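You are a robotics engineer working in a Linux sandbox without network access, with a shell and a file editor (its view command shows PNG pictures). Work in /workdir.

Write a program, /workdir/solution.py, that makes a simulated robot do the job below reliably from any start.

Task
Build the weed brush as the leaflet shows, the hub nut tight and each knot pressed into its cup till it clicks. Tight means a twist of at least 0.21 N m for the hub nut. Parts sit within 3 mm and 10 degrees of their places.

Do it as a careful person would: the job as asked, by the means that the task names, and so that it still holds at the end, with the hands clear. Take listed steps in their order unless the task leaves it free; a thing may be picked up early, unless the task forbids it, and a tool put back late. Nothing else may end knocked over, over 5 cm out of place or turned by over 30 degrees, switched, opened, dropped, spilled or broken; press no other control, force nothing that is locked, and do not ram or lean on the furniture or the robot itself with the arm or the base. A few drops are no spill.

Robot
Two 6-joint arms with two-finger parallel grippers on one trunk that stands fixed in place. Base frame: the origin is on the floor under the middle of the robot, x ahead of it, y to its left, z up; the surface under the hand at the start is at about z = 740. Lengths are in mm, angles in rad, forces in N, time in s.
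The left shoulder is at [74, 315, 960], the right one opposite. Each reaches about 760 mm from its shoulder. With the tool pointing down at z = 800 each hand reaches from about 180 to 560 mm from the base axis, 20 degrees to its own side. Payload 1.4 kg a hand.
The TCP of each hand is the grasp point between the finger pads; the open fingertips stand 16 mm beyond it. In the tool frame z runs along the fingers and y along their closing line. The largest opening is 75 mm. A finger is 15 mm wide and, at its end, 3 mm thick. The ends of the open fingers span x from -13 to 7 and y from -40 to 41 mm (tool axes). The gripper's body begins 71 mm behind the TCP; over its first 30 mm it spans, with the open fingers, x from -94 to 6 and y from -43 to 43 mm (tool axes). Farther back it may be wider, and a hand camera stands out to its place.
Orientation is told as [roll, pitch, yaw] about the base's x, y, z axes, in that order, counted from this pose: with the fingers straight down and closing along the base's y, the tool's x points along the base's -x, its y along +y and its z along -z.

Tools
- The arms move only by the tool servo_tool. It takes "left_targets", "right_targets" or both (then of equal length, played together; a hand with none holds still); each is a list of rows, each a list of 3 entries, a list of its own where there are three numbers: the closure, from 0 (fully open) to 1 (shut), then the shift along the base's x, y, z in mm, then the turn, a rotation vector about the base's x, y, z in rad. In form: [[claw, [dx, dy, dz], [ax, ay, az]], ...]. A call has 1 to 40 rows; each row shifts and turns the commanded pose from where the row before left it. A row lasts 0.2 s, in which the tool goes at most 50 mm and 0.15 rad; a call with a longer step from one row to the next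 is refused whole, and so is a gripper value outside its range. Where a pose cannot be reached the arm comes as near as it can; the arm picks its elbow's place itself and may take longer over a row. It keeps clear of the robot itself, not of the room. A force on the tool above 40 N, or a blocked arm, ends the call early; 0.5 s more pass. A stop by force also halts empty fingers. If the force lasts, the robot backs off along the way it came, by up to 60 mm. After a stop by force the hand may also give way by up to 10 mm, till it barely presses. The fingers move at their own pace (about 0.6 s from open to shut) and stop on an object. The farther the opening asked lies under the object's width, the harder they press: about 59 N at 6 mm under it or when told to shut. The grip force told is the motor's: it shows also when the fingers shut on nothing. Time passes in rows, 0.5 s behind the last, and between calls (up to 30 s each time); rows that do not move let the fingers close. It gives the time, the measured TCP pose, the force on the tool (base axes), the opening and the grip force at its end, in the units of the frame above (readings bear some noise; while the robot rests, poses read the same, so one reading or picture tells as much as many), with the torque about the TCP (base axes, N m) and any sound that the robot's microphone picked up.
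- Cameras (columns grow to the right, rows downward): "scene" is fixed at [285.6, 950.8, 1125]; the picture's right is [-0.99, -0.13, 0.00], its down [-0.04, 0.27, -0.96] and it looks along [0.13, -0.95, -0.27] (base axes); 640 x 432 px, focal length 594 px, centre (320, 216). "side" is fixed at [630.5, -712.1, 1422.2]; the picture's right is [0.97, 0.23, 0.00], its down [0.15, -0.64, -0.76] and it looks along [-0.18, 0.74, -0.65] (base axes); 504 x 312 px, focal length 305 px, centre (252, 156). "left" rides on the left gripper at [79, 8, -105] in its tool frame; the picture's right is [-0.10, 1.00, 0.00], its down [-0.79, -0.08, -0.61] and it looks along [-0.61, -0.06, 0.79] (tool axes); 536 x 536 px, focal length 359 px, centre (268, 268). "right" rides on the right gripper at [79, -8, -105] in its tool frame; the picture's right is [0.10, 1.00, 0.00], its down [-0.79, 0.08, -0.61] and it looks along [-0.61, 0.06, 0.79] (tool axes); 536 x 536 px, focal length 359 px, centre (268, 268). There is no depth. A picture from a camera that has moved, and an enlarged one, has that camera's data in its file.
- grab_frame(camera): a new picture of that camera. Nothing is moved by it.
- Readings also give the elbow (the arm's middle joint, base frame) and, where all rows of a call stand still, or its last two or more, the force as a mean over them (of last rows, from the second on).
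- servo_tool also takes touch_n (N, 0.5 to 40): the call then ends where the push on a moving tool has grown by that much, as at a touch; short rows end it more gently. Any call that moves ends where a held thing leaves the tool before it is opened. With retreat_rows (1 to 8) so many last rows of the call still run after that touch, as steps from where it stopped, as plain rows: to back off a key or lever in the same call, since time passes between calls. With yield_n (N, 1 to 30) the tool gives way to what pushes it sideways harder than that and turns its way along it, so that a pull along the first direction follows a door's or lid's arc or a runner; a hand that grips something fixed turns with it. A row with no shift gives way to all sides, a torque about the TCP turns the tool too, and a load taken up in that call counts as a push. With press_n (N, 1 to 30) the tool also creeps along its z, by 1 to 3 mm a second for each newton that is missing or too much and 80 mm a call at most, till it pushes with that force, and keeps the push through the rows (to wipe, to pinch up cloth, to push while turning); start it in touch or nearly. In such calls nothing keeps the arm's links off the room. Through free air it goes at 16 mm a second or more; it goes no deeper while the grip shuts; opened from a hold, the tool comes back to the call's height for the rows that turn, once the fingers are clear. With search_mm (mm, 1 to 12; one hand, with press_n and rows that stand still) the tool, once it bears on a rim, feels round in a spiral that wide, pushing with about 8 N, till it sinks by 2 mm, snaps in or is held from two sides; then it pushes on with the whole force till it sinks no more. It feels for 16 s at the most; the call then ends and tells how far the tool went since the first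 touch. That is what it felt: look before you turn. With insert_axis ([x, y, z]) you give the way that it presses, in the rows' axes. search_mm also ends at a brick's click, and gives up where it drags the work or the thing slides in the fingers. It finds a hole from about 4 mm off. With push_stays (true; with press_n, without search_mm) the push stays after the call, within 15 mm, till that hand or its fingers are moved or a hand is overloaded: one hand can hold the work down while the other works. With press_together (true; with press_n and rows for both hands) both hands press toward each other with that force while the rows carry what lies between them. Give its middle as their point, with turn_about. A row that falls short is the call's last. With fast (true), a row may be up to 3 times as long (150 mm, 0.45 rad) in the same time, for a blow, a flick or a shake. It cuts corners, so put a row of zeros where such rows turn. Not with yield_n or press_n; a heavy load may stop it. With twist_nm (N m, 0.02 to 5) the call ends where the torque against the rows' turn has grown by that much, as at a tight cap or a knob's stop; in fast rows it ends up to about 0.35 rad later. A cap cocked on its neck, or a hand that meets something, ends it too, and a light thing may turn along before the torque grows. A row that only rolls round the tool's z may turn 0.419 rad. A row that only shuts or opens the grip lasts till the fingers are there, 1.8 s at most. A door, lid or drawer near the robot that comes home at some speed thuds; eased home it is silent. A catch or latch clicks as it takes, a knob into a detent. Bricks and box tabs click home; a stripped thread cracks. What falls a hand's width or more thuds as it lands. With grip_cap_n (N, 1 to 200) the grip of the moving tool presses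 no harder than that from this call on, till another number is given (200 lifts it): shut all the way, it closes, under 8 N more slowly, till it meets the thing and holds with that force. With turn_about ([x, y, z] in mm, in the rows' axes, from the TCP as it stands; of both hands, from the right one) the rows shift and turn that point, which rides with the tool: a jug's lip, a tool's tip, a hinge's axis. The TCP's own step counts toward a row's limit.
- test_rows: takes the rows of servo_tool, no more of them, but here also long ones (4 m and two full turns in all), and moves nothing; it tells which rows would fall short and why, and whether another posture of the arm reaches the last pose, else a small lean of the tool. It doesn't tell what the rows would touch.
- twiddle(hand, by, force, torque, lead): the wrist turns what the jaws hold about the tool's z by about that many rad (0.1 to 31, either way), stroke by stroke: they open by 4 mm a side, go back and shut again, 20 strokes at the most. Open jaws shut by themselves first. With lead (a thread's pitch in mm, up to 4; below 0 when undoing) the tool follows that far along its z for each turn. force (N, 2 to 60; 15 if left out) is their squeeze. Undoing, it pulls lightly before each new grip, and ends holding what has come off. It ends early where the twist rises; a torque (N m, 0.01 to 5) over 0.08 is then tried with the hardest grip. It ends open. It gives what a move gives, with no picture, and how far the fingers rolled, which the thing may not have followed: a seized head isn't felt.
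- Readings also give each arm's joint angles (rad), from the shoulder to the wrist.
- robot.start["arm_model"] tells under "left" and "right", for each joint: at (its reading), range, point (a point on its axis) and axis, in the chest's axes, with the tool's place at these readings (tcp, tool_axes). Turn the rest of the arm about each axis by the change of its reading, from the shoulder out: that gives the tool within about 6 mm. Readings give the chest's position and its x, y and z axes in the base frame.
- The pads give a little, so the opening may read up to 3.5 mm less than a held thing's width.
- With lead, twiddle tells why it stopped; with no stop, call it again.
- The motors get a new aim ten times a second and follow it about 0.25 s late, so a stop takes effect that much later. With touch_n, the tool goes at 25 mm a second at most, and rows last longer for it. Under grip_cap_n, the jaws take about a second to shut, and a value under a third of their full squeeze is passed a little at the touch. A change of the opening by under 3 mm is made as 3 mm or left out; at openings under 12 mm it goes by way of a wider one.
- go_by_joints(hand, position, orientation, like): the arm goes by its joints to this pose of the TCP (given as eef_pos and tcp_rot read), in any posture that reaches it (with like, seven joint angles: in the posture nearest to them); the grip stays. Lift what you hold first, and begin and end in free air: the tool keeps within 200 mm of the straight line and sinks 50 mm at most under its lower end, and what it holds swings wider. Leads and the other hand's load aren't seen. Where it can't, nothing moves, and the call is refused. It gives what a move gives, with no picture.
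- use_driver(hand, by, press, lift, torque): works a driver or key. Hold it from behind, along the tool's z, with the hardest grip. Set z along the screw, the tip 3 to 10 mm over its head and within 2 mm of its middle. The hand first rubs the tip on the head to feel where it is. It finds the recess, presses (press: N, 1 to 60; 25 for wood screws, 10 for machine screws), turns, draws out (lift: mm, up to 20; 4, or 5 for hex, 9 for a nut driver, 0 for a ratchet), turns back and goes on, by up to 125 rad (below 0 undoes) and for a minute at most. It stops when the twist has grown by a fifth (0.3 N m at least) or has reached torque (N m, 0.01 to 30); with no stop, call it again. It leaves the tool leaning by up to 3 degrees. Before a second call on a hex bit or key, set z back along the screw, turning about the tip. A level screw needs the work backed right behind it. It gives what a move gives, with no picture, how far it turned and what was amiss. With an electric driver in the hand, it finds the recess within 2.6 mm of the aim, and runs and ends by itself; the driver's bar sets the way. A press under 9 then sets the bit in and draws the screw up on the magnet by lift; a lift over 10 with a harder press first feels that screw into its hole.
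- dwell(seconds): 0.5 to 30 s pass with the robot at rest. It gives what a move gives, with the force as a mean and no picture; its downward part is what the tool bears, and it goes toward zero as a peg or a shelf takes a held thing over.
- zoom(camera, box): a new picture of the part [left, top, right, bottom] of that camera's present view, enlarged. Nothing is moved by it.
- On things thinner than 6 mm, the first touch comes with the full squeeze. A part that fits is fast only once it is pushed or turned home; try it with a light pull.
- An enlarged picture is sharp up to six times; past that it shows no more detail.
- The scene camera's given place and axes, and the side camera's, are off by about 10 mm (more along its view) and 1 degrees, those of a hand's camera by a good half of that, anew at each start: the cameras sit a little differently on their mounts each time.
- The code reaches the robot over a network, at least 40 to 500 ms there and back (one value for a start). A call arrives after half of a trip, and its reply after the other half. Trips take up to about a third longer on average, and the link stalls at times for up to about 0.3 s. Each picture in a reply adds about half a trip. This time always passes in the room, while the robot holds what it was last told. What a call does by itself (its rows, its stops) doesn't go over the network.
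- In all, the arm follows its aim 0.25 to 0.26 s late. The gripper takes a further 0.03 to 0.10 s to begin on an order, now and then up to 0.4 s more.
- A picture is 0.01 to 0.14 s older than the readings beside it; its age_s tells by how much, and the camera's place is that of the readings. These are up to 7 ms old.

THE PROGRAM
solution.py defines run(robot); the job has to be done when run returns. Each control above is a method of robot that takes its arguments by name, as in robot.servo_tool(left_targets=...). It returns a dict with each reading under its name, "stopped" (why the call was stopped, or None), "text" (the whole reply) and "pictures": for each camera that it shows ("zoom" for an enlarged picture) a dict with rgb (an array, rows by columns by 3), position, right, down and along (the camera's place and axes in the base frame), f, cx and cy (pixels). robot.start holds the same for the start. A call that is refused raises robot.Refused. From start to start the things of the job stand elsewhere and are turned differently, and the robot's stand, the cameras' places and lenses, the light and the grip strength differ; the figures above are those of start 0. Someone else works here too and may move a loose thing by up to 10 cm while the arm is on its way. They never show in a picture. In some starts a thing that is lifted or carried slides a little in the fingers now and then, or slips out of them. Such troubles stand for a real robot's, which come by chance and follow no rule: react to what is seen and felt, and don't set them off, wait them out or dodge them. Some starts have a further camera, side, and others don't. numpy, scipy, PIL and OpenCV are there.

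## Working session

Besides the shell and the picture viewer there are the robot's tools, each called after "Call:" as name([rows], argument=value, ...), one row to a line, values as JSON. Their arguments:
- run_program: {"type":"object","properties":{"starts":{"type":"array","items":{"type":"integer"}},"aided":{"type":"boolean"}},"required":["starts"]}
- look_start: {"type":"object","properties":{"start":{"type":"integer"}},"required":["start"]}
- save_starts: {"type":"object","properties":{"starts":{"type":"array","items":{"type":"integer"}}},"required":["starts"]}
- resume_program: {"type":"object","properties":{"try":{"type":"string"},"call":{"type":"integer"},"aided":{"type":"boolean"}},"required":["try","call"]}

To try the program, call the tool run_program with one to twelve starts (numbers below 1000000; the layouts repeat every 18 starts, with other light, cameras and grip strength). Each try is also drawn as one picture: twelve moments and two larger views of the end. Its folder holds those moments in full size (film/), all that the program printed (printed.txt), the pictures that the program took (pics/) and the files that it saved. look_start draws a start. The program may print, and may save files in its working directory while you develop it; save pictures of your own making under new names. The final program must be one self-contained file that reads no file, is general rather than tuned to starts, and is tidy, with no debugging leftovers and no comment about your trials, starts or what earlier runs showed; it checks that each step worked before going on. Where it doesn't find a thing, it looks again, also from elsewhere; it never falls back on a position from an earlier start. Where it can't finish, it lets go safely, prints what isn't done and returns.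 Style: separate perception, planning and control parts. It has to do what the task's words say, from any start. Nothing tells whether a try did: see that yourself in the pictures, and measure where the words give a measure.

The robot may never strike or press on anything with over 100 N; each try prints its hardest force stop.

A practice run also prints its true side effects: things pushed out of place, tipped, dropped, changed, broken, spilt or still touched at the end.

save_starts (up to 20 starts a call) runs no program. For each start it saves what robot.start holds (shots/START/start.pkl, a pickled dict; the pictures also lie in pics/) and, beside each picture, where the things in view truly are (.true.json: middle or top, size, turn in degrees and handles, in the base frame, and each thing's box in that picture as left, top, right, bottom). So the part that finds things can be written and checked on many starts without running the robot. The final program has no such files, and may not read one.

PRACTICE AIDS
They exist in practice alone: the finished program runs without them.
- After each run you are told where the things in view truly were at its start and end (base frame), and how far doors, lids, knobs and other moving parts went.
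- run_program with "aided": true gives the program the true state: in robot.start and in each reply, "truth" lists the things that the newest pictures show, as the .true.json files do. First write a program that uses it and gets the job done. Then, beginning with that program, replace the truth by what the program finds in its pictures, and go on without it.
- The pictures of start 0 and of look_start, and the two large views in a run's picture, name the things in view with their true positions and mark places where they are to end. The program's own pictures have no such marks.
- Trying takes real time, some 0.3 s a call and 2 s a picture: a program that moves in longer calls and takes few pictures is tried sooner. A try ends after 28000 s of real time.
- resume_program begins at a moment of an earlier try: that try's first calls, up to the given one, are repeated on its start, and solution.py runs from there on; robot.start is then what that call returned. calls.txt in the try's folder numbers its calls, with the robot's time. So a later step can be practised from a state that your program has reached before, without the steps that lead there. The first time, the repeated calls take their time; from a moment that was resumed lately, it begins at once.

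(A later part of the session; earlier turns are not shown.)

View /workdir/runs/024_start36/film.png

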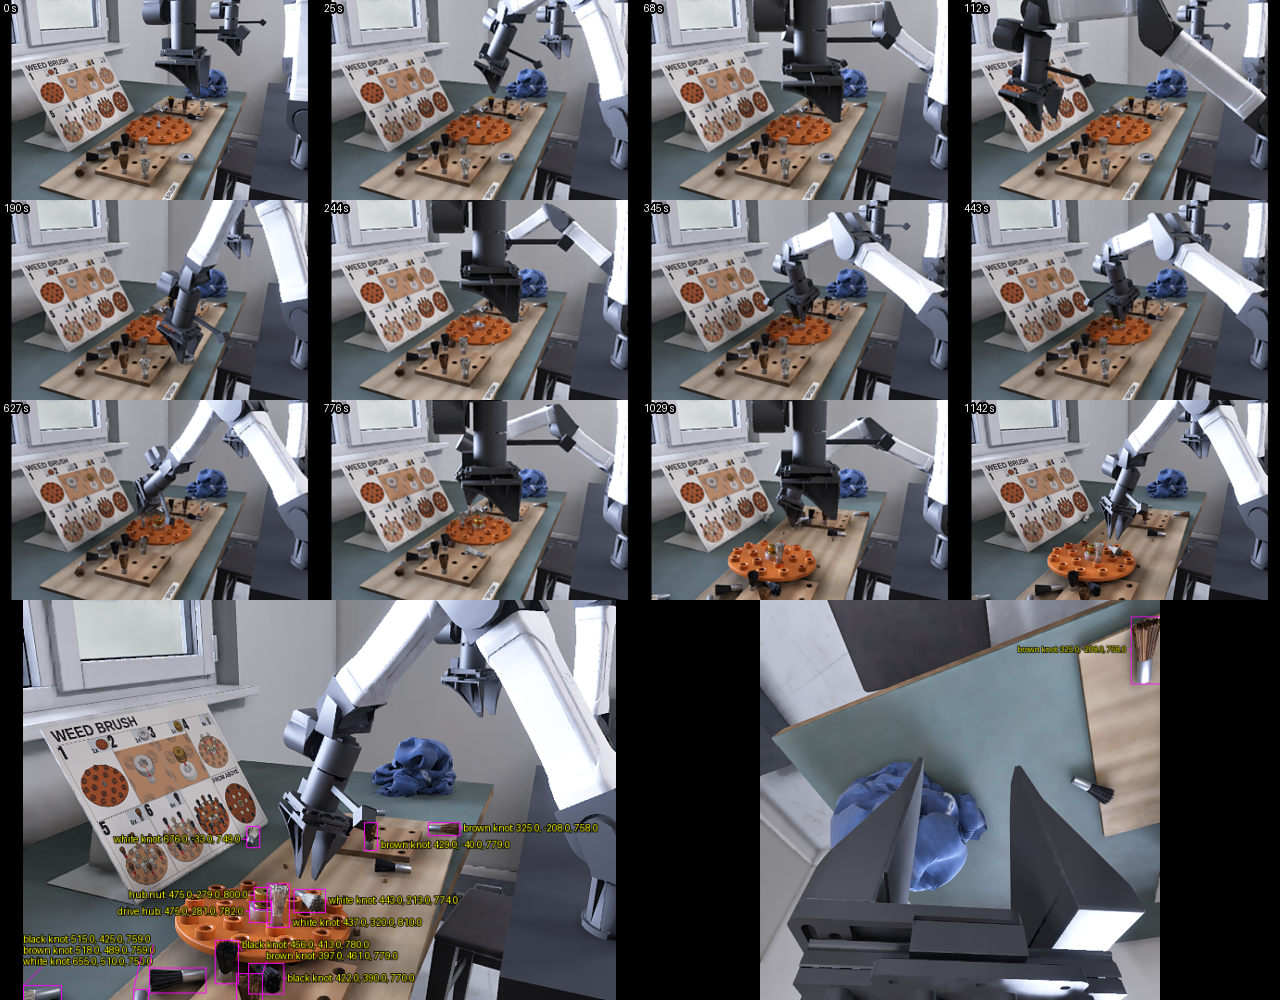

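```bash
cd /workdir; cat > tmp/show.sh <<'E'
#!/bin/bash
# show.sh run from to
sed -n "$2,$3p" /workdir/runs/$1/out.txt | sed -e 's/the commanded pose is now the measured one//; s/stopped in row/STOP/; s/(the readings are from after the stop)//; s/  */ /g' | cut -c1-${4:-190}
E
chmod +x tmp/show.sh; tmp/show.sh 024_start36 80 157; tmp/show.sh 024_start36 232 259
```

```text
===== 0 put the drive hub on
PICK left hub [348.64 200.7 756.5 ] [0. 0. 1.] seat 8.5 angle 15 open 56.0 cost 2.8
 #78 t=180.3 l[13] p=[336.2, 244.6, 844.2] F=[0.3, -0.9, 0.3] Mz=0.0 w=66.0 
 #79 zoom left
 #80 t=183.2 l[9] p=[328.0, 204.6, 833.0] F=[0.1, 0.5, -0.6] Mz=0.0 w=66.0 
 #81 zoom left
 seen hub [351.39 199.1 756.5 ] ax=[0. 0. 1.] tilt=0.0 corner=13.5 | ERR [ 2.6 -0.9 0.1] tilt=0 yaw=-76.0 drive hub q 0.79 open 56.0 cost 0.0
 #82 t=185.6 l[4] p=[338.9, 198.7, 793.3] F=[-0.5, -0.3, -0.7] Mz=-0.03 w=56.1 
 off [-0.9 -0.7 -2. ] 0.3 elbow 132
 #83 t=187.0 l[3] p=[340.9, 199.5, 785.0] F=[-1.0, 0.4, 0.8] Mz=0.02 w=56.1 
 off [-1.2 1. -0.5] 0.4 elbow 132
 #84 t=188.6 l[4] p=[347.1, 197.4, 768.6] F=[-1.0, 0.5, 0.8] Mz=-0.01 w=56.1 
 off [0.9 0.8 0.5] 0.2 elbow 132
 #85 t=190.5 l[2] p=[347.3, 197.2, 768.4] F=[-0.6, -0.6, 0.8] Mz=0.02 w=42.7 
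 take True 42.7 part in tool [ 0.87 -0.89 10.1 ] [-0.26 0. -0.97]
 #86 t=191.8 l[3] p=[349.3, 196.7, 786.4] F=[0.7, -0.5, -1.5] Mz=-0.01 w=42.7 
 off [ 1.7 -0.7 0.9] 0.4 elbow 131
ENTER left [506.44 31.41 758.5 ] lean 15
 #87 t=195.6 l[15] p=[502.2, 27.9, 826.1] F=[0.0, -0.1, -0.3] Mz=-0.04 w=42.7 
 #88 zoom left
 inhand q 0.97 dfoot [ 1.33 -0.87 0.14] dtop [ 0.85 -0.59 0.13] hub [507.79 32.89 811.89] ax=[-0.03 0.02 1. ] tilt=2.1 corner=59.6 | ERR [ 3. -1.1 -0.5] tilt=0 yaw=-89.0 drive hub
 disc (array([507.1, 30.1]), -0.08) []
 #89 t=197.7 l[3] p=[501.8, 24.2, 819.8] F=[-2.6, 1.1, -0.5] Mz=0.01 w=42.7 
 off [ 0.3 -1.1 0.6] 1.6 elbow 50
 #90 t=199.1 l[3] p=[499.5, 25.2, 809.6] F=[4.2, -3.0, -1.4] Mz=0.02 w=42.7 
 off [-1.9 0. -3.6] 1.6 elbow 53
 #91 t=201.4 l[8] p=[501.5, 24.1, 790.7] F=[-0.2, -0.2, -0.8] Mz=0.01 w=42.7 {'press_n': 3} 
 height 10.5 foot off [ 0.25 -0.55] axis [-0.01 0.02 1. ]
 #92 t=219.8 l[5] p=[503.4, 26.3, 779.1] F=[-1.6, 0.8, 8.8] Mz=0.01 w=42.7 {'search_mm': 5, 'press_n': 8} ['the left tool went since the first touch: [0.0, 0.1, -0.2]']
 height -1.0 foot off [3.26 0.74] axis [-0.07 0.07 1. ]
 #93 t=221.8 l[6] p=[503.6, 26.4, 779.4] F=[-1.6, 0.0, 7.7] Mz=0.0 w=42.7 {'press_n': 5} 
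 height -0.7 foot off [3.48 0.87] axis [-0.07 0.07 1. ]
 #94 t=224.2 l[8] p=[503.7, 26.8, 780.1] F=[-1.1, -0.7, 4.0] Mz=0.03 w=42.7 {'press_n': 1} 
 #95 t=226.5 l[8] p=[503.6, 27.1, 780.2] F=[-0.5, 0.4, 2.9] Mz=0.03 w=42.7 {'press_n': 1} 
 #96 t=227.8 l[2] p=[502.8, 27.6, 779.6] F=[-1.2, -1.4, 2.9] Mz=-0.02 w=53.5 
 #97 t=229.2 l[3] p=[485.1, 45.5, 791.5] F=[0.2, -1.5, -0.7] Mz=0.0 w=53.7 
 off [-11. 12.1 -14. ] 3.7 elbow 69
SAVED job_97 t=229.2 cpu=48
===== 1 put the hub nut on
 #98 t=230.4 l[2] p=[484.6, 46.0, 791.2] F=[0.1, -0.6, 0.6] Mz=0.02 w=53.5 
 #99 t=231.9 l[4] p=[476.5, 55.6, 834.4] F=[1.1, -0.7, 0.2] Mz=-0.01 w=53.7 
 off [-0. 1.8 -0.3] 0.2 elbow 69
PICK right nut [ 596.61 -330.57 759.5 ] [0. 0. 1.] seat 15.0 angle 25 open 42.0 cost 0.2
 #100 t=235.4 l[13] p=[277.3, 406.8, 979.2] F=[1.3, -0.4, 1.0] Mz=-0.01 w=53.7 
 #101 t=239.2 r[15] p=[561.8, -292.0, 847.2] F=[-0.5, -0.5, -0.1] Mz=0.02 w=51.9 
 #102 zoom right
 #103 t=242.1 r[9] p=[563.7, -329.6, 833.3] F=[0.3, -0.3, 0.3] Mz=0.0 w=51.9 
 #104 zoom right
 seen nut [ 597.98 -331.59 759.5 ] ax=[0. 0. 1.] tilt=0.0 | ERR [2.2 1.4 0.1] tilt=0 yaw=-157.0 hub nut q 0.83 open 42.0 cost 0.0
 #105 t=244.5 r[4] p=[582.7, -332.3, 801.8] F=[-0.4, 0.3, 0.5] Mz=0.01 w=42.0 
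 off [1.5 0.6 1.5] 0.2 elbow 75
 #106 t=245.8 r[3] p=[585.5, -334.5, 790.0] F=[-4.8, 0.3, 1.8] Mz=0.03 w=42.0 
 off [ 0.3 -1.2 -1.3] 0.4 elbow 74
 #107 t=247.4 r[4] p=[592.1, -332.9, 774.6] F=[-0.1, -0.3, 0.7] Mz=-0.01 w=42.0 
 off [-0.6 1.2 -0.4] 0.2 elbow 72
 #108 t=248.8 r[2] p=[592.3, -333.1, 774.8] F=[-1.2, 0.4, 0.9] Mz=-0.01 w=28.6 
 take True 28.6 part in tool [-0.57 -0.92 10.02] [-0.42 0. -0.91]
 #109 t=250.2 r[3] p=[588.7, -332.9, 785.3] F=[-0.5, -0.4, -1.8] Mz=0.05 w=28.6 
 off [-3.7 0.2 -6.4] 1.0 elbow 71
ENTER right [507.09 30.1 781.5 ] lean 25
 #110 t=254.2 r[16] p=[499.5, 25.9, 837.0] F=[-0.1, -0.8, -1.6] Mz=0.0 w=28.6 
 #111 zoom right
 inhand q 0.69 dfoot [-0.51 0.7 0.07] dtop [-0.01 0.77 0.06] nut [506.86 28.6 820.73] ax=[0.02 0. 1. ] tilt=1.2 | ERR [2.1 3.6 0.3] tilt=0 yaw=-116.0 hub nut
 disc (array([506.7, 33. ]), 0.4) []
 #112 t=256.2 r[3] p=[498.3, 29.1, 824.4] F=[2.3, 1.5, -1.6] Mz=0.03 w=28.6 
 off [-0.6 -1.1 -2.8] 0.4 elbow 63
 #113 t=257.5 r[2] p=[499.8, 30.4, 820.9] F=[3.9, 1.6, -1.9] Mz=0.0 w=28.6 
 off [ 1. 0.2 -0.4] 0.2 elbow 63
 #114 t=259.8 r[8] p=[499.7, 31.4, 808.3] F=[-0.9, -1.8, 1.6] Mz=0.0 w=28.6 {'press_n': 3} 
 height -0.0 foot off [1.2 1.34] axis [-0. -0.01 1. ]
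 height -0.0 foot off [1.2 1.34] axis [-0. -0.01 1. ]
 #115 t=261.8 r[6] p=[499.7, 31.5, 808.2] F=[0.0, -0.1, 5.3] Mz=0.02 w=28.6 {'press_n': 5} 
 height -0.1 foot off [1.24 1.49] axis [-0.01 -0.01 1. ]
 #116 t=264.1 r[8] p=[499.7, 31.6, 808.4] F=[-0.7, -0.6, 2.7] Mz=0.02 w=28.6 {'press_n': 1} 
 #117 t=265.5 r[2] p=[501.5, 32.9, 807.6] F=[-0.1, 0.2, -0.2] Mz=-0.03 w=39.6 
 #118 t=266.9 r[3] p=[492.0, 25.0, 830.2] F=[0.3, 0.0, 0.4] Mz=0.02 w=39.6 
 off [ 0.7 -0.2 -2.1] 0.3 elbow 68
SAVED job_118 t=266.9 cpu=50
 #175 t=483.3 l[2] p=[504.5, 24.7, 802.1] F=[-0.4, 0.5, -0.2] Mz=0.01 w=29.0 
 take True 29.0 part in tool [2. 0.72 8.54] [-0.33 -0.02 -0.94]
 #176 t=492.1 l[24] p=[502.8, 26.1, 800.8] F=[-1.0, -0.2, -0.2] Mz=0.05 w=29.0 {'twist_nm': 0.15} 
 #177 t=493.4 l[2] p=[502.1, 29.1, 798.6] F=[1.2, -0.4, 0.6] Mz=0.01 w=46.0 
 #178 t=499.0 l[24] p=[501.5, 25.6, 805.4] F=[-0.8, 1.0, 0.1] Mz=0.02 w=46.0 
 #179 t=500.3 l[2] p=[504.0, 24.0, 805.9] F=[-2.3, 0.8, 0.4] Mz=-0.01 w=28.6 
 take True 28.6 part in tool [ 2.58 0.83 12.96] [-0.33 -0.01 -0.94]
 #180 t=501.9 l[24] p=[504.1, 24.1, 806.1] F=[-2.2, 1.9, -1.9] Mz=-0.04 w=28.6 {'twist_nm': 0.15} STOP 3 (left hand): the torque grew by the amount asked; 
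 #181 t=503.3 l[2] p=[504.2, 23.5, 807.0] F=[-0.4, 1.0, -0.5] Mz=-0.02 w=45.5 
 #182 t=504.8 l[4] p=[501.7, 22.3, 802.0] F=[0.6, 0.3, 0.6] Mz=0.0 w=45.5 
 #183 t=506.2 l[2] p=[502.5, 21.9, 802.0] F=[0.4, 0.2, -0.6] Mz=-0.01 w=29.0 
 take True 29.0 part in tool [-0.93 0.85 10.08] [-0.34 -0.01 -0.94]
 #184 t=508.1 l[6] p=[502.5, 22.0, 802.3] F=[2.5, -0.6, -1.0] Mz=0.08 w=29.0 
 #185 t=510.2 l[6] p=[502.6, 22.4, 802.3] F=[2.9, -2.8, -0.3] Mz=0.08 w=29.0 
 #186 t=512.1 l[6] p=[502.5, 22.8, 802.2] F=[2.6, -3.1, -1.0] Mz=0.14 w=29.0 
 #187 t=514.1 l[6] p=[502.3, 22.6, 802.2] F=[0.7, -0.9, -1.1] Mz=0.16 w=29.0 
 #188 t=516.0 l[6] p=[502.5, 23.0, 802.3] F=[1.0, -2.2, -1.0] Mz=0.29 w=29.0 
 #189 t=518.0 l[6] p=[502.7, 23.3, 802.2] F=[1.6, -1.6, -1.3] Mz=0.26 w=29.0 
 #190 t=520.0 l[6] p=[502.8, 23.2, 802.3] F=[1.7, -2.7, -0.8] Mz=0.24 w=29.0 
 #191 t=521.3 l[2] p=[501.6, 24.5, 803.4] F=[-0.4, 0.0, -0.9] Mz=0.03 w=46.0 
 #192 t=523.0 l[4] p=[488.8, 15.8, 847.8] F=[4.2, -3.1, 0.4] Mz=0.0 w=46.0 
 off [ 0.2 -1.7 1.9] 0.4 elbow 54
SAVED job_192 t=523.0 cpu=50
===== 3 look at the disc
 #193 t=526.6 l[14] p=[477.4, 37.9, 921.0] F=[-0.7, -0.6, -0.2] Mz=0.03 w=46.0 
 #194 zoom left
 disc (array([505.5, 32.1]), -1.04) []
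SAVED job_194 t=526.6 cpu=51
```

```bash
cd /workdir; tmp/show.sh 024_start36 260 420
```

```text
===== 4 press in white knot 1
PICK left white knot [410.16 336.89 779.5 ] [0. 0. 1.] seat 52.0 angle 25 open 36.5 cost 0.2
 #195 t=532.8 l[16] p=[375.8, 336.7, 863.7] F=[0.6, 0.1, 0.3] Mz=0.0 w=46.0 
 #196 zoom left
 seen white knot [414.88 338.37 779.5 ] ax=[0. 0. 1.] tilt=0.0 | ERR [4.1 1.4 0.1] tilt=0 yaw=-90.0 white knot q 0.71 open 36.5 cost 0.0
 #197 t=535.3 l[4] p=[398.3, 337.0, 832.5] F=[-1.1, 0.4, 0.0] Mz=-0.01 w=37.0 
 off [ 0.1 -1.2 -0.8] 0.2 elbow 129
 #198 t=536.6 l[3] p=[402.7, 339.2, 825.7] F=[-1.2, -0.2, 0.5] Mz=-0.01 w=37.0 
 off [0.3 0.7 1.6] 0.2 elbow 128
 #199 t=538.2 l[4] p=[412.1, 338.9, 809.0] F=[0.4, 0.2, 1.7] Mz=0.0 w=37.0 
 off [ 2.4 -0. 1.3] 0.4 elbow 128
 #200 t=539.2 l[1] p=[408.5, 338.9, 807.2] F=[0.6, -0.2, 0.0] Mz=0.0 w=37.0 
 off [-1.2 -0.1 -0.5] 0.3 elbow 129
 #201 t=540.5 l[2] p=[407.6, 339.4, 806.2] F=[0.6, -0.4, 2.0] Mz=0.0 w=22.4 
 take True 22.4 part in tool [-2.48 -0.54 6.54] [-0.42 -0. -0.91]
 #202 t=541.9 l[3] p=[408.3, 339.4, 824.2] F=[-0.6, 0.2, -0.2] Mz=-0.02 w=22.4 
 off [ 0.4 -0.1 0.9] 0.2 elbow 127
ENTER left [554.49 59.18 759.5 ] lean 25
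 #203 t=545.7 l[15] p=[545.9, 54.9, 846.3] F=[-1.0, 0.4, 1.0] Mz=-0.01 w=22.4 
 #204 zoom left
 inhand q 1.48 dfoot [-1.75 -0.39 0.3 ] dtop [ 1.82 -0.77 0.19] white knot [552.8 58. 816.32] ax=[ 0.06 -0. 1. ] tilt=3.5 | ERR [ 5. -1. -1.1] tilt=1 yaw=-121.0 white knot
 disc (array([504.7, 30.6]), -1.4) []
 #205 t=548.1 l[5] p=[545.6, 54.6, 841.4] F=[0.2, -0.3, 0.0] Mz=0.0 w=22.4 
 off [0.3 0.3 0.4] 0.5 elbow 68
 #206 t=549.4 l[3] p=[545.9, 54.9, 837.0] F=[0.1, 0.4, -1.1] Mz=0.0 w=22.4 
 off [0.7 0.7 1.9] 0.3 elbow 69
 #207 t=551.9 l[8] p=[547.0, 53.3, 827.9] F=[-0.4, 0.6, 2.2] Mz=0.03 w=22.4 {'press_n': 3} 
 height 7.9 foot off [ 2.64 -1.01] axis [-0.01 0. 1. ]
 height 7.9 foot off [ 2.64 -1.01] axis [-0.01 0. 1. ]
 #208 t=554.7 l[10] p=[552.3, 49.5, 817.9] F=[-3.7, 1.8, 10.5] Mz=0.05 w=22.2 {'press_n': 18} 
 #209 t=557.4 l[10] p=[560.5, 46.1, 815.5] F=[-11.4, 5.1, 20.8] Mz=0.07 w=22.2 {'press_n': 24} 
 #210 t=560.2 l[10] p=[564.6, 46.0, 812.4] F=[-15.4, 6.0, 25.7] Mz=0.12 w=21.8 {'press_n': 30} 
 #211 t=562.6 l[8] p=[563.6, 47.3, 816.2] F=[-5.5, 2.2, 10.9] Mz=0.04 w=21.8 {'press_n': 1} 
 #212 t=564.9 l[8] p=[562.9, 47.5, 817.2] F=[-2.1, 0.7, 4.5] Mz=0.06 w=21.8 {'press_n': 1} 
 #213 t=567.4 l[8] p=[562.7, 47.5, 817.6] F=[-1.0, 1.0, 4.8] Mz=0.04 w=21.8 {'press_n': 1} 
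 height -2.3 foot off [23.05 -7.5 ] axis [-0.09 0.02 1. ]
 height -2.3 foot off [23.05 -7.5 ] axis [-0.09 0.02 1. ]
 #214 t=569.6 l[7] p=[554.4, 52.8, 826.2] F=[1.6, -1.4, -2.0] Mz=0.04 w=21.8 
 off [ -8.5 5.1 -22.3] 2.9 elbow 71
 #215 zoom left
 inhand q 1.3 dfoot [-7.55 -0.23 0.27] dtop [1.27 0.72 0.03] white knot [561.33 56.44 796.27] ax=[0.1 0.02 0.99] tilt=5.8 | ERR [ 7.5 -1.6 -2.1] tilt=2 yaw=-128.0 white knot
 disc (array([505.7, 30.6]), -1.41) []
 #216 t=572.2 l[6] p=[536.0, 55.2, 839.4] F=[1.6, -1.6, 0.6] Mz=0.0 w=21.8 
 off [-9.4 1.7 -1.4] 2.5 elbow 81
 #217 t=573.8 l[4] p=[544.0, 54.7, 834.7] F=[-0.6, -0.6, -1.0] Mz=0.0 w=21.8 
 off [-1.2 1.3 -0.3] 0.3 elbow 83
 #218 t=576.1 l[8] p=[545.0, 53.5, 829.6] F=[-0.1, 0.3, 3.0] Mz=0.01 w=21.8 {'press_n': 3} 
 height 9.6 foot off [-0.06 -0.12] axis [-0. 0. 1.]
 #219 t=593.5 l[5] p=[545.2, 56.2, 827.0] F=[-1.4, 0.1, 10.5] Mz=0.01 w=21.8 {'search_mm': 5, 'press_n': 8} ['the left tool went since the first touch: [1.8, 1.3, -0.4]']
 height 9.1 foot off [11.31 -4.66] axis [-0.2 0.13 0.97]
 #220 t=595.8 l[8] p=[544.9, 56.7, 827.6] F=[2.2, -2.6, 6.4] Mz=0.0 w=21.8 {'press_n': 1} 
 #221 t=598.2 l[8] p=[542.5, 58.9, 828.2] F=[2.6, -1.9, 4.1] Mz=0.01 w=21.8 {'press_n': 1} 
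 #222 t=600.6 l[8] p=[539.4, 61.5, 827.8] F=[2.3, -2.7, 3.9] Mz=0.01 w=21.8 {'press_n': 1} 
 height 9.4 foot off [3.22 1.86] axis [-0.16 0.1 0.98]
 height 11.5 foot off [2.89 2.08] axis [-0.16 0.1 0.98]
 #223 t=602.6 l[6] p=[521.2, 73.6, 821.1] F=[2.2, -1.9, -0.9] Mz=0.01 w=21.8 
 off [-18.5 12.1 -23.5] 5.7 elbow 101
 #224 zoom left
 inhand q 1.0 dfoot [-3.07 -0.18 -0.08] dtop [-0.87 0.92 -0.02] white knot [530.64 76.2 793.89] ax=[-0.04 0.07 1. ] tilt=4.7 | ERR [ 9.8 0.2 -0.5] tilt=3 yaw=-131.0 white knot
 disc (array([505.9, 34.1]), -1.62) []
 #225 t=605.5 l[8] p=[530.2, 70.3, 826.6] F=[-2.3, 0.7, -0.2] Mz=-0.02 w=21.8 
 off [-16.6 14. -11.6] 4.6 elbow 86
 #226 t=607.3 l[5] p=[547.9, 55.7, 833.9] F=[0.9, -1.1, 0.0] Mz=0.0 w=21.8 
 off [ 1.3 -0.6 1. ] 0.3 elbow 84
 #227 t=609.7 l[8] p=[549.6, 54.3, 829.2] F=[-1.2, 0.7, 3.4] Mz=-0.03 w=21.8 {'press_n': 3} 
 height 11.3 foot off [ 3.68 -1.84] axis [-0.01 -0. 1. ]
 #228 t=627.0 l[5] p=[550.3, 58.3, 826.6] F=[-1.8, -0.4, 10.7] Mz=-0.01 w=21.8 {'search_mm': 5, 'press_n': 8} ['the left tool went since the first touch: [1.3, 1.1, -0.2]']
 height 10.4 foot off [14.02 -4.43] axis [-0.18 0.12 0.98]
 #229 t=629.4 l[8] p=[550.2, 59.0, 827.8] F=[1.5, -2.6, 4.8] Mz=0.04 w=21.8 {'press_n': 1} 
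 #230 t=631.7 l[8] p=[548.0, 61.7, 827.8] F=[0.8, -2.2, 2.8] Mz=0.03 w=21.8 {'press_n': 1} 
 height 11.3 foot off [10.44 -0.5 ] axis [-0.16 0.1 0.98]
 height 11.5 foot off [10.41 -0.48] axis [-0.16 0.1 0.98]
 #231 t=633.7 l[6] p=[528.6, 78.3, 816.8] F=[2.8, -1.1, -0.3] Mz=0.0 w=21.8 
 off [-19.7 16.6 -27.7] 6.4 elbow 101
 #232 zoom left
 inhand q 0.82 dfoot [-0.42 -1.1 0.33] dtop [ 0.81 -0.19 0.36] white knot [539.12 80.82 790.15] ax=[-0.05 0.06 1. ] tilt=4.4 | ERR [13.3 -2.2 -0.2] tilt=3 yaw=-132.0 white knot
 disc (array([506.3, 33.7]), -1.64) []
 #233 t=636.7 l[8] p=[532.5, 69.9, 825.7] F=[-1.3, 1.1, -0.3] Mz=-0.03 w=21.8 
 off [-14. 13.5 -12. ] 4.7 elbow 86
 #234 t=638.5 l[5] p=[544.9, 55.4, 832.0] F=[-0.6, 0.1, 1.3] Mz=0.05 w=21.8 
 off [-1.4 -0.9 -0.4] 0.4 elbow 86
 #235 t=640.8 l[8] p=[546.2, 54.3, 828.9] F=[-1.2, -0.1, 2.3] Mz=-0.01 w=21.8 {'press_n': 3} 
 height 11.5 foot off [ 0.13 -2.28] axis [-0. 0.01 1. ]
 #236 t=658.2 l[5] p=[548.7, 56.9, 826.5] F=[-4.9, 0.9, 10.3] Mz=-0.05 w=21.6 {'search_mm': 5, 'press_n': 8} ['the left tool went since the first touch: [2.5, 0.3, -0.2]']
 height 9.9 foot off [ 7.91 -3.87] axis [-0.1 0.08 0.99]
 #237 t=660.6 l[8] p=[549.1, 57.4, 827.6] F=[-1.4, -0.2, 4.8] Mz=-0.03 w=21.6 {'press_n': 1} 
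 #238 t=662.9 l[8] p=[549.1, 57.5, 827.8] F=[-1.4, -0.3, 4.1] Mz=0.0 w=21.6 {'press_n': 1} 
 #239 t=665.3 l[8] p=[549.2, 57.6, 827.9] F=[-0.2, -1.5, 3.4] Mz=0.02 w=21.6 {'press_n': 1} 
 height 11.3 foot off [ 8.3 -3.15] axis [-0.1 0.08 0.99]
 height 11.5 foot off [ 8.27 -3.13] axis [-0.1 0.08 0.99]
 #240 t=667.3 l[6] p=[534.6, 69.9, 821.2] F=[1.2, -1.3, -1.0] Mz=0.01 w=21.6 
 off [-14.9 12.3 -23.5] 5.4 elbow 96
 #241 zoom left
 inhand q 1.3 dfoot [-12.71 7.45 0.62] dtop [-3.88 1.84 0.06] white knot [535.98 77.58 794.84] ax=[ 0.13 -0.06 0.99] tilt=8.1 | ERR [ 7.2 0.6 -0.6] tilt=10 yaw=-134.0 white knot
 disc (array([507.8, 33.5]), -1.4) []
 #242 t=670.0 l[6] p=[545.8, 61.9, 833.6] F=[0.1, 0.0, -0.4] Mz=0.0 w=21.8 
 off [-6.8 7.8 -4.7] 2.1 elbow 98
 #243 t=671.6 l[4] p=[554.0, 53.9, 835.0] F=[0.5, -1.1, -0.9] Mz=-0.01 w=21.8 
 off [ 1.6 -0.2 2.4] 0.5 elbow 98
 #244 t=674.0 l[8] p=[557.1, 51.7, 828.4] F=[-1.3, 0.1, 2.5] Mz=-0.03 w=21.6 {'press_n': 3} 
 height 10.8 foot off [ 5.89 -2.91] axis [-0.02 0.01 1. ]
 #245 t=683.7 l[5] p=[557.0, 50.5, 818.8] F=[0.2, 0.2, 0.2] Mz=-0.09 w=21.8 {'search_mm': 5, 'press_n': 8} STOP 5 (left hand): it sank and bears again, or is held from two sides; ['the left 
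 height 1.2 foot off [10.46 -6.17] axis [-0.1 0.05 0.99]
 #246 t=686.1 l[8] p=[557.0, 50.3, 817.9] F=[-2.2, 1.6, 4.4] Mz=-0.04 w=21.8 {'press_n': 1} 
 #247 t=688.4 l[8] p=[557.3, 50.3, 817.9] F=[-1.3, 0.8, 3.0] Mz=-0.06 w=21.6 {'press_n': 1} 
 #248 t=689.6 l[2] p=[555.8, 50.5, 812.0] F=[-0.6, 0.6, 0.8] Mz=0.01 w=34.5 
 #249 t=691.0 l[3] p=[533.6, 59.7, 825.4] F=[1.3, -0.8, -0.7] Mz=-0.01 w=34.5 
 off [-1.4 0.8 -3. ] 0.4 elbow 110
SAVED job_249 t=691.0 cpu=55
===== 5 press in white knot 2
 #250 t=692.1 l[2] p=[533.6, 59.8, 825.2] F=[1.1, -0.4, -0.2] Mz=-0.01 w=34.5 
 #251 t=693.7 l[4] p=[501.6, 74.0, 853.1] F=[0.8, -1.2, 0.7] Mz=-0.01 w=34.5 
 off [1.3 0.6 1.1] 0.1 elbow 119
PICK left white knot [471.74 225.28 779.5 ] [0. 0. 1.] seat 52.0 angle 30 open 36.5 cost 0.4
 #252 t=697.9 l[10] p=[436.4, 233.2, 866.4] F=[-0.4, -0.2, 0.4] Mz=-0.03 w=46.6 
 #253 zoom left
 seen white knot [475.16 225.02 779.5 ] ax=[0. 0. 1.] tilt=0.0 | ERR [4.4 0. 0.1] tilt=0 yaw=92.0 white knot q 0.56 open 36.5 cost 0.0
 #254 t=700.2 l[4] p=[455.5, 227.5, 831.3] F=[0.0, -0.3, 0.6] Mz=0.05 w=36.5 
 off [-1.1 0. -1.6] 0.3 elbow 119
 #255 t=701.6 l[3] p=[462.0, 224.3, 824.8] F=[-0.2, 0.1, 0.2] Mz=-0.01 w=36.5 
 off [ 0.7 -1.7 0.5] 0.2 elbow 118
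 #256 t=703.1 l[4] p=[468.9, 224.9, 809.1] F=[-1.4, 1.1, -0.2] Mz=0.01 w=36.5 
 off [-0.9 1.4 0.5] 0.1 elbow 117
 #257 t=704.5 l[2] p=[468.9, 224.6, 809.2] F=[-0.9, 1.2, 0.3] Mz=-0.02 w=22.4 
 take True 22.4 part in tool [-0.73 -0.85 8.12] [-0.5 0. -0.87]
 #258 t=705.9 l[3] p=[468.6, 225.5, 825.7] F=[-0.2, -0.3, -1.6] Mz=0.02 w=22.4 
 off [-0.5 0.7 -0.5] 0.4 elbow 116
ENTER left [555.64 4.37 759.5 ] lean 30
 #259 t=709.7 l[15] p=[549.4, -0.9, 854.2] F=[-1.0, 0.4, -0.3] Mz=-0.02 w=22.4 
 #260 zoom left
 inhand q 1.19 dfoot [-0.6 -0.78 0.24] dtop [ 1.93 -0.68 0.2 ] white knot [557.21 2.54 820.79] ax=[0.04 0. 1. ] tilt=2.1 | ERR [ 4.4 -1.5 -1.6] tilt=1 yaw=74.0 white knot
 disc (array([507.3, 31.8]), -1.79) []
 #261 t=712.1 l[5] p=[544.8, -2.3, 841.7] F=[0.7, -0.6, -0.3] Mz=0.0 w=22.4 
 off [-1. -0.8 -2.8] 0.5 elbow 63
 #262 t=713.5 l[3] p=[545.1, -0.9, 839.0] F=[1.2, -0.1, 0.0] Mz=-0.02 w=22.4 
 off [-0.7 0.6 0.5] 0.1 elbow 65
 #263 t=715.8 l[8] p=[545.8, -1.3, 834.5] F=[-0.6, -0.9, 3.2] Mz=-0.03 w=22.4 {'press_n': 3} 
 height 11.1 foot off [ 0.5 -0.08] axis [-0.01 0.01 1. ]
 #264 t=733.6 l[5] p=[542.9, -0.0, 829.7] F=[0.2, -1.1, 8.1] Mz=0.02 w=22.4 {'search_mm': 5, 'press_n': 8} ['the left tool went since the first touch: [-2.2, 1.5, -1.5]']
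 height 9.1 foot off [11.48 -7.48] axis [-0.24 0.15 0.96]
 #265 t=736.0 l[8] p=[539.3, 2.9, 830.4] F=[2.4, -1.3, 6.8] Mz=0.06 w=22.4 {'press_n': 1} 
 #266 t=738.4 l[8] p=[529.8, 9.6, 829.6] F=[0.2, -1.2, 6.4] Mz=-0.04 w=22.2 {'press_n': 1} 
 #267 t=740.8 l[8] p=[522.9, 14.5, 827.9] F=[2.1, -2.4, 3.6] Mz=-0.01 w=22.0 {'press_n': 1} 
 height 5.9 foot off [-14.37 10.38] axis [-0.14 0.09 0.99]
 height 11.4 foot off [-15.16 10.9 ] axis [-0.14 0.09 0.99]
 #268 t=742.8 l[6] p=[511.9, 21.8, 824.1] F=[1.6, -2.5, 0.0] Mz=0.03 w=22.2 
 off [-11.2 7.3 -20.9] 3.8 elbow 92
 #269 zoom left
 inhand q 0.46 dfoot [ 18.64 -13.12 7.05] dtop [-4.14 0.92 -2.39] white knot [530.27 17.98 799.37] ax=[-0.46 0.29 0.84] tilt=32.9 | ERR [ 4.5 -0. 2. ] tilt=27 yaw=69.0 white knot
 disc (array([507.5, 33.6]), -1.85) []
!!! the left hand cannot bring the white knot to its place ['run', 'whole', 'go_on', 'persist', 'fit_knot', 'enter', 'placing']
Trouble: the left hand cannot bring the white knot to its place.
 #270 t=744.9 l[3] p=[504.2, 26.6, 840.3] F=[1.6, -0.6, 0.1] Mz=0.0 w=22.2 
 off [-8. 4.5 -8.5] 2.3 elbow 91
 #271 t=747.4 l[8] p=[394.2, 235.9, 834.1] F=[0.8, 0.1, 0.0] Mz=0.01 w=22.2 
 #272 t=748.9 l[4] p=[403.7, 227.1, 820.6] F=[0.3, 0.4, -0.3] Mz=0.03 w=22.2 
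 off [-0.7 0.7 -0.3] 0.4 elbow 104
 #273 t=751.7 l[10] p=[404.5, 226.5, 818.9] F=[-0.2, -1.2, 3.7] Mz=-0.03 w=22.2 {'press_n': 2} 
 #274 t=754.1 l[8] p=[404.5, 226.6, 819.0] F=[1.8, 0.0, 2.2] Mz=-0.03 w=22.2 {'press_n': 1} 
 #275 t=755.4 l[2] p=[403.8, 226.9, 817.6] F=[-0.1, -0.7, 0.4] Mz=-0.03 w=34.1 
 #276 t=756.8 l[3] p=[403.4, 225.5, 845.4] F=[0.8, -0.2, -0.7] Mz=-0.02 w=34.1 
```

```bash
cd /workdir; tmp/show.sh 024_start46 280 385 170
```

```text
 #215 t=526.3 l[18] p=[554.6, 31.7, 797.6] F=[0.2, -0.5, -1.2] Mz=0.01 w=28.6 {'twist_nm': 0.15} STOP 2 (left hand): the torque grew by the amount asked; 
 #216 t=527.6 l[2] p=[554.2, 32.0, 797.6] F=[-0.6, 0.6, -0.3] Mz=-0.04 w=45.6 
 #217 t=528.5 l[1] p=[553.0, 29.8, 797.4] F=[2.4, -1.5, 0.0] Mz=-0.02 w=45.6 
 #218 t=529.7 l[2] p=[553.3, 30.1, 797.1] F=[-0.6, 0.3, -0.7] Mz=0.06 w=28.8 
 take True 28.8 part in tool [ 0.46 0.35 10.14] [-0.64 -0.01 -0.77]
 #219 t=531.6 l[6] p=[553.8, 32.0, 797.1] F=[0.3, -0.8, -1.0] Mz=0.1 w=28.6 
 #220 t=533.5 l[6] p=[553.9, 32.3, 796.8] F=[1.9, -0.6, -0.4] Mz=0.22 w=28.6 
 #221 t=535.3 l[6] p=[554.2, 32.8, 796.3] F=[1.5, -1.2, -1.2] Mz=0.23 w=28.8 
 #222 t=537.2 l[6] p=[554.5, 32.7, 796.0] F=[2.4, -2.0, -0.9] Mz=0.2 w=28.8 
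 #223 t=539.1 l[6] p=[554.9, 33.3, 796.5] F=[4.7, -4.5, -2.5] Mz=0.46 w=28.8 
 #224 t=540.4 l[2] p=[553.0, 32.0, 797.0] F=[0.7, -0.5, 0.4] Mz=0.04 w=45.6 
 #225 t=541.9 l[4] p=[524.2, 24.3, 830.4] F=[1.9, -1.1, 0.4] Mz=-0.05 w=45.6 
 off [-1.1 -0.8 -1.1] 0.6 elbow 71
SAVED job_225 t=541.9 cpu=56
===== 3 look at the disc
 #226 t=545.2 l[13] p=[516.0, 48.2, 901.3] F=[-0.9, 0.5, -1.2] Mz=0.0 w=45.6 
 #227 zoom left
 disc (array([555. , 33.1]), -12.51) []
SAVED job_227 t=545.2 cpu=56
===== 4 press in white knot 1
PICK left white knot [458.52 337.08 779.5 ] [0. 0. 1.] seat 52.0 angle 40 open 36.5 cost 1.0
 #228 t=551.0 l[17] p=[415.3, 334.3, 854.8] F=[0.9, -0.2, -0.7] Mz=-0.02 w=45.6 
 #229 zoom left
 seen white knot [460.78 338.27 779.5 ] ax=[0. 0. 1.] tilt=0.0 | ERR [-0. 1.3 0.1] tilt=0 yaw=-90.0 white knot q 0.42 open 36.5 cost 0.0
 #230 t=553.4 l[5] p=[438.5, 334.4, 821.2] F=[-1.6, -0.3, 0.0] Mz=-0.06 w=36.7 
 off [-0.9 -1.3 -0.6] 0.4 elbow 133
 #231 t=554.7 l[3] p=[445.0, 335.9, 814.5] F=[-0.8, -0.6, 0.7] Mz=0.01 w=36.7 
 off [-0.8 -0.3 0.3] 0.2 elbow 132
 #232 t=556.1 l[4] p=[457.9, 337.1, 800.5] F=[-0.2, 0.5, 0.3] Mz=-0.01 w=36.7 
 off [ 0.7 -0. 0.2] 0.2 elbow 130
 #233 t=557.4 l[2] p=[458.7, 337.6, 801.4] F=[-0.6, 0.1, -0.8] Mz=0.0 w=23.0 
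 take True 23.0 part in tool [ 1.83 -0.38 6.85] [-0.65 0. -0.76]
 #234 t=558.7 l[3] p=[455.9, 337.6, 817.7] F=[-0.7, 0.4, -1.9] Mz=0.0 w=23.0 
 off [-2.9 -0. -0.7] 0.2 elbow 129
ENTER left [608.44 49.93 759.5 ] lean 40
 #235 t=562.2 l[14] p=[607.5, 51.2, 843.7] F=[-0.8, 0.7, -0.7] Mz=0.01 w=23.0 
 #236 zoom left
 inhand q 0.5 dfoot [-0.74 -2.29 0.13] dtop [ 0.66 -1. 0.09] white knot [609.04 47.89 819.23] ax=[0.03 0.02 1. ] tilt=1.9 | ERR [ 2.2 -0.1 -0.2] tilt=2 yaw=-119.0 white k
 disc (array([553.7, 31.4]), -12.88) []
 #237 t=564.2 l[4] p=[604.7, 51.9, 833.3] F=[1.0, -0.9, 0.5] Mz=0.0 w=23.0 
 off [-0.1 1.3 -2. ] 0.5 elbow 63
 #238 t=565.3 l[2] p=[605.4, 49.9, 832.7] F=[0.5, -0.9, 0.1] Mz=0.0 w=23.0 
 off [ 0.6 -0.7 3.4] 0.4 elbow 63
 #239 t=567.5 l[8] p=[606.3, 49.3, 814.7] F=[-2.2, 0.6, 1.5] Mz=0.02 w=23.0 {'press_n': 3} 
 height 0.5 foot off [ 2.07 -1.35] axis [-0.01 0. 1. ]
 height 0.5 foot off [ 2.07 -1.35] axis [-0.01 0. 1. ]
 #240 t=570.2 l[10] p=[618.6, 43.5, 812.2] F=[-7.1, 4.6, 11.4] Mz=-0.06 w=22.8 {'press_n': 18} 
 #241 t=572.9 l[10] p=[624.8, 43.8, 807.0] F=[-18.1, 7.8, 20.3] Mz=0.0 w=21.8 {'press_n': 24} 
 #242 t=575.4 l[10] p=[627.9, 45.3, 808.6] F=[-0.8, -1.0, 3.0] Mz=0.02 w=21.6 {'press_n': 30} STOP 10 (left hand): the force on the tool passed its limit at 40 N ; ['stop
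!!! the left hand was stopped: STOP 10 (left hand): the force on the tool passed its limit at 40 N ; ['go_on', 'persist', 'fit_knot', 'enter', 'clicks', 'press', 'play']
Trouble: the left hand was stopped: STOP 10 (left hand): the force on the tool passed its limit at 40 N ; .
 #243 t=576.7 l[3] p=[629.7, 42.5, 831.0] F=[4.1, -0.5, -1.5] Mz=0.03 w=21.6 ['stops so far: 1, the hardest at 40 N']
 off [ 1.6 -2.9 -2.6] 0.8 elbow 62
 #244 t=580.1 l[13] p=[456.3, 337.9, 837.3] F=[-0.4, -0.1, 0.3] Mz=0.01 w=21.6 ['stops so far: 1, the hardest at 40 N']
 #245 t=581.5 l[4] p=[457.0, 338.3, 817.3] F=[0.1, 0.5, 0.8] Mz=0.01 w=21.6 ['stops so far: 1, the hardest at 40 N']
 off [0.2 0.6 0.1] 0.3 elbow 130
 #246 t=584.2 l[10] p=[457.6, 338.4, 805.7] F=[-1.3, -0.2, 2.2] Mz=-0.01 w=21.6 {'press_n': 2} ['stops so far: 1, the hardest at 40 N']
 #247 t=586.5 l[8] p=[457.9, 338.4, 805.6] F=[-1.5, 0.1, 3.6] Mz=-0.02 w=21.6 {'press_n': 1} ['stops so far: 1, the hardest at 40 N']
 #248 t=587.7 l[2] p=[456.6, 338.5, 801.9] F=[0.2, -0.6, 0.3] Mz=0.0 w=34.6 ['stops so far: 1, the hardest at 40 N']
 #249 t=589.2 l[4] p=[440.5, 337.4, 823.7] F=[0.4, 0.1, -1.3] Mz=-0.02 w=34.6 ['stops so far: 1, the hardest at 40 N']
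 off [2. 0.6 0.7] 0.6 elbow 134
PICK left white knot [459.3 225.27 779.5 ] [0. 0. 1.] seat 52.0 angle 40 open 36.5 cost 1.0
 #250 t=593.1 l[10] p=[413.5, 235.2, 850.1] F=[0.3, 0.4, 0.5] Mz=-0.01 w=46.6 ['stops so far: 1, the hardest at 40 N']
 #251 zoom left
 seen white knot [461.27 224.08 779.5 ] ax=[0. 0. 1.] tilt=0.0 | ERR [ 0.5 -0.9 0.1] tilt=0 yaw=-90.0 white knot q 0.56 open 36.5 cost 0.0
 #252 t=595.3 l[4] p=[439.4, 228.0, 821.7] F=[-0.6, 0.4, -0.4] Mz=0.01 w=36.5 ['stops so far: 1, the hardest at 40 N']
 off [-0.4 -0.9 -0.5] 0.3 elbow 132
 #253 t=596.6 l[3] p=[446.3, 227.8, 815.2] F=[-1.7, -0.4, -0.4] Mz=-0.01 w=36.5 ['stops so far: 1, the hardest at 40 N']
 off [0.2 0.1 0.8] 0.4 elbow 131
 #254 t=598.0 l[4] p=[456.9, 225.1, 800.8] F=[-0.4, 0.0, 0.8] Mz=0.01 w=36.5 ['stops so far: 1, the hardest at 40 N']
 off [-0.5 -0.4 0.1] 0.3 elbow 129
 #255 t=599.3 l[2] p=[457.8, 225.4, 800.0] F=[-0.8, 0.7, 0.4] Mz=0.01 w=22.8 ['stops so far: 1, the hardest at 40 N']
 take True 22.8 part in tool [-0.11 0.05 6.2 ] [-0.64 -0. -0.76]
 #256 t=600.6 l[3] p=[458.1, 225.9, 817.7] F=[0.5, 0.1, -0.2] Mz=-0.04 w=24.0 ['stops so far: 1, the hardest at 40 N']
 off [0.2 0.4 0.7] 0.2 elbow 128
ENTER left [607.18 47.89 759.5 ] lean 40
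 #257 t=604.1 l[14] p=[603.3, 51.4, 841.1] F=[-1.5, 1.0, -0.3] Mz=0.0 w=22.8 ['stops so far: 1, the hardest at 40 N']
 #258 zoom left
 inhand q 0.62 dfoot [0.93 1.03 0.21] dtop [ 3.04 -0.14 0.14] white knot [607.79 49.72 818.42] ax=[ 0.04 -0.02 1. ] tilt=2.8 | ERR [ 3. -0.3 0. ] tilt=1 yaw=-103.0 white 
 disc (array([557. , 29.8]), -12.75) []
 #259 t=606.3 l[5] p=[605.9, 48.4, 833.2] F=[2.4, -0.1, 0.9] Mz=0.01 w=22.8 ['stops so far: 1, the hardest at 40 N']
 off [ 0.9 -0.1 0.2] 0.2 elbow 65
 #260 t=607.4 l[2] p=[604.8, 47.9, 829.0] F=[-0.8, 1.0, 0.5] Mz=-0.01 w=22.8 ['stops so far: 1, the hardest at 40 N']
 off [-0.2 -0.6 2. ] 0.4 elbow 66
 #261 t=609.6 l[8] p=[607.4, 47.3, 820.9] F=[-0.4, 0.3, 2.5] Mz=-0.02 w=22.8 {'press_n': 3} ['stops so far: 1, the hardest at 40 N']
 height 9.1 foot off [ 3.34 -1.48] axis [-0.02 0.01 1. ]
 #262 t=629.5 l[5] p=[622.3, 44.1, 806.6] F=[-6.1, 2.2, 11.7] Mz=-0.05 w=22.6 {'search_mm': 5, 'press_n': 8} ['the left tool went since the first touch: [-1.6, 0.7, -1.7]
 height -0.8 foot off [27.84 -9.74] axis [-0.21 0.11 0.97]
 #263 t=632.1 l[10] p=[624.8, 43.1, 805.2] F=[-12.5, 5.6, 16.9] Mz=0.04 w=22.3 {'press_n': 18} ['stops so far: 1, the hardest at 40 N']
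 #264 t=634.8 l[10] p=[629.4, 40.4, 801.3] F=[-17.2, 7.2, 19.3] Mz=0.05 w=21.8 {'press_n': 24} ['stops so far: 1, the hardest at 40 N']
 #265 t=636.7 l[10] p=[632.4, 37.7, 805.2] F=[-6.0, 3.2, 5.2] Mz=-0.04 w=21.8 {'press_n': 30} STOP 7 (left hand): the force on the tool passed its limit at 40 N ; ['stops
!!! the left hand was stopped: STOP 7 (left hand): the force on the tool passed its limit at 40 N ; ['go_on', 'persist', 'fit_knot', 'enter', 'clicks', 'press', 'play']
Trouble: the left hand was stopped: STOP 7 (left hand): the force on the tool passed its limit at 40 N ; .
 #266 t=638.0 l[3] p=[626.7, 41.5, 808.3] F=[0.9, 0.6, -1.4] Mz=-0.01 w=21.8 ['stops so far: 2, the hardest at 40 N']
 off [ -5.5 3.6 -22.1] 2.5 elbow 79
 #267 t=640.6 l[9] p=[581.6, 278.6, 851.7] F=[1.2, 0.6, 0.5] Mz=0.03 w=21.8 ['stops so far: 2, the hardest at 40 N']
 #268 t=642.2 l[4] p=[571.8, 280.4, 816.1] F=[-3.7, -0.8, 1.3] Mz=0.03 w=21.8 ['stops so far: 2, the hardest at 40 N']
 off [-2.8 -0.1 0.7] 0.6 elbow 100
 #269 t=644.9 l[10] p=[573.8, 280.7, 801.4] F=[-1.8, 0.1, 2.3] Mz=0.0 w=21.8 {'press_n': 2} ['stops so far: 2, the hardest at 40 N']
 #270 t=647.2 l[8] p=[575.8, 280.7, 800.7] F=[-0.5, 0.1, 2.1] Mz=-0.01 w=21.8 {'press_n': 1} ['stops so far: 2, the hardest at 40 N']
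 #271 t=648.4 l[2] p=[573.2, 280.4, 794.5] F=[0.1, -0.3, 0.5] Mz=-0.03 w=34.8 ['stops so far: 2, the hardest at 40 N']
 #272 t=649.7 l[3] p=[555.0, 281.3, 815.9] F=[1.5, -0.3, 0.0] Mz=-0.01 w=34.8 ['stops so far: 2, the hardest at 40 N']
 off [ 0.7 -0.3 0.9] 0.3 elbow 105
 #273 t=652.6 l[11] p=[279.6, 399.7, 980.1] F=[1.2, 0.3, 0.5] Mz=-0.01 w=74.9 ['stops so far: 2, the hardest at 40 N']
 #274 t=655.4 l[11] p=[431.8, 418.6, 895.9] F=[-0.9, -0.4, 0.2] Mz=0.02 w=74.9 ['stops so far: 2, the hardest at 40 N']
 #275 zoom left
```

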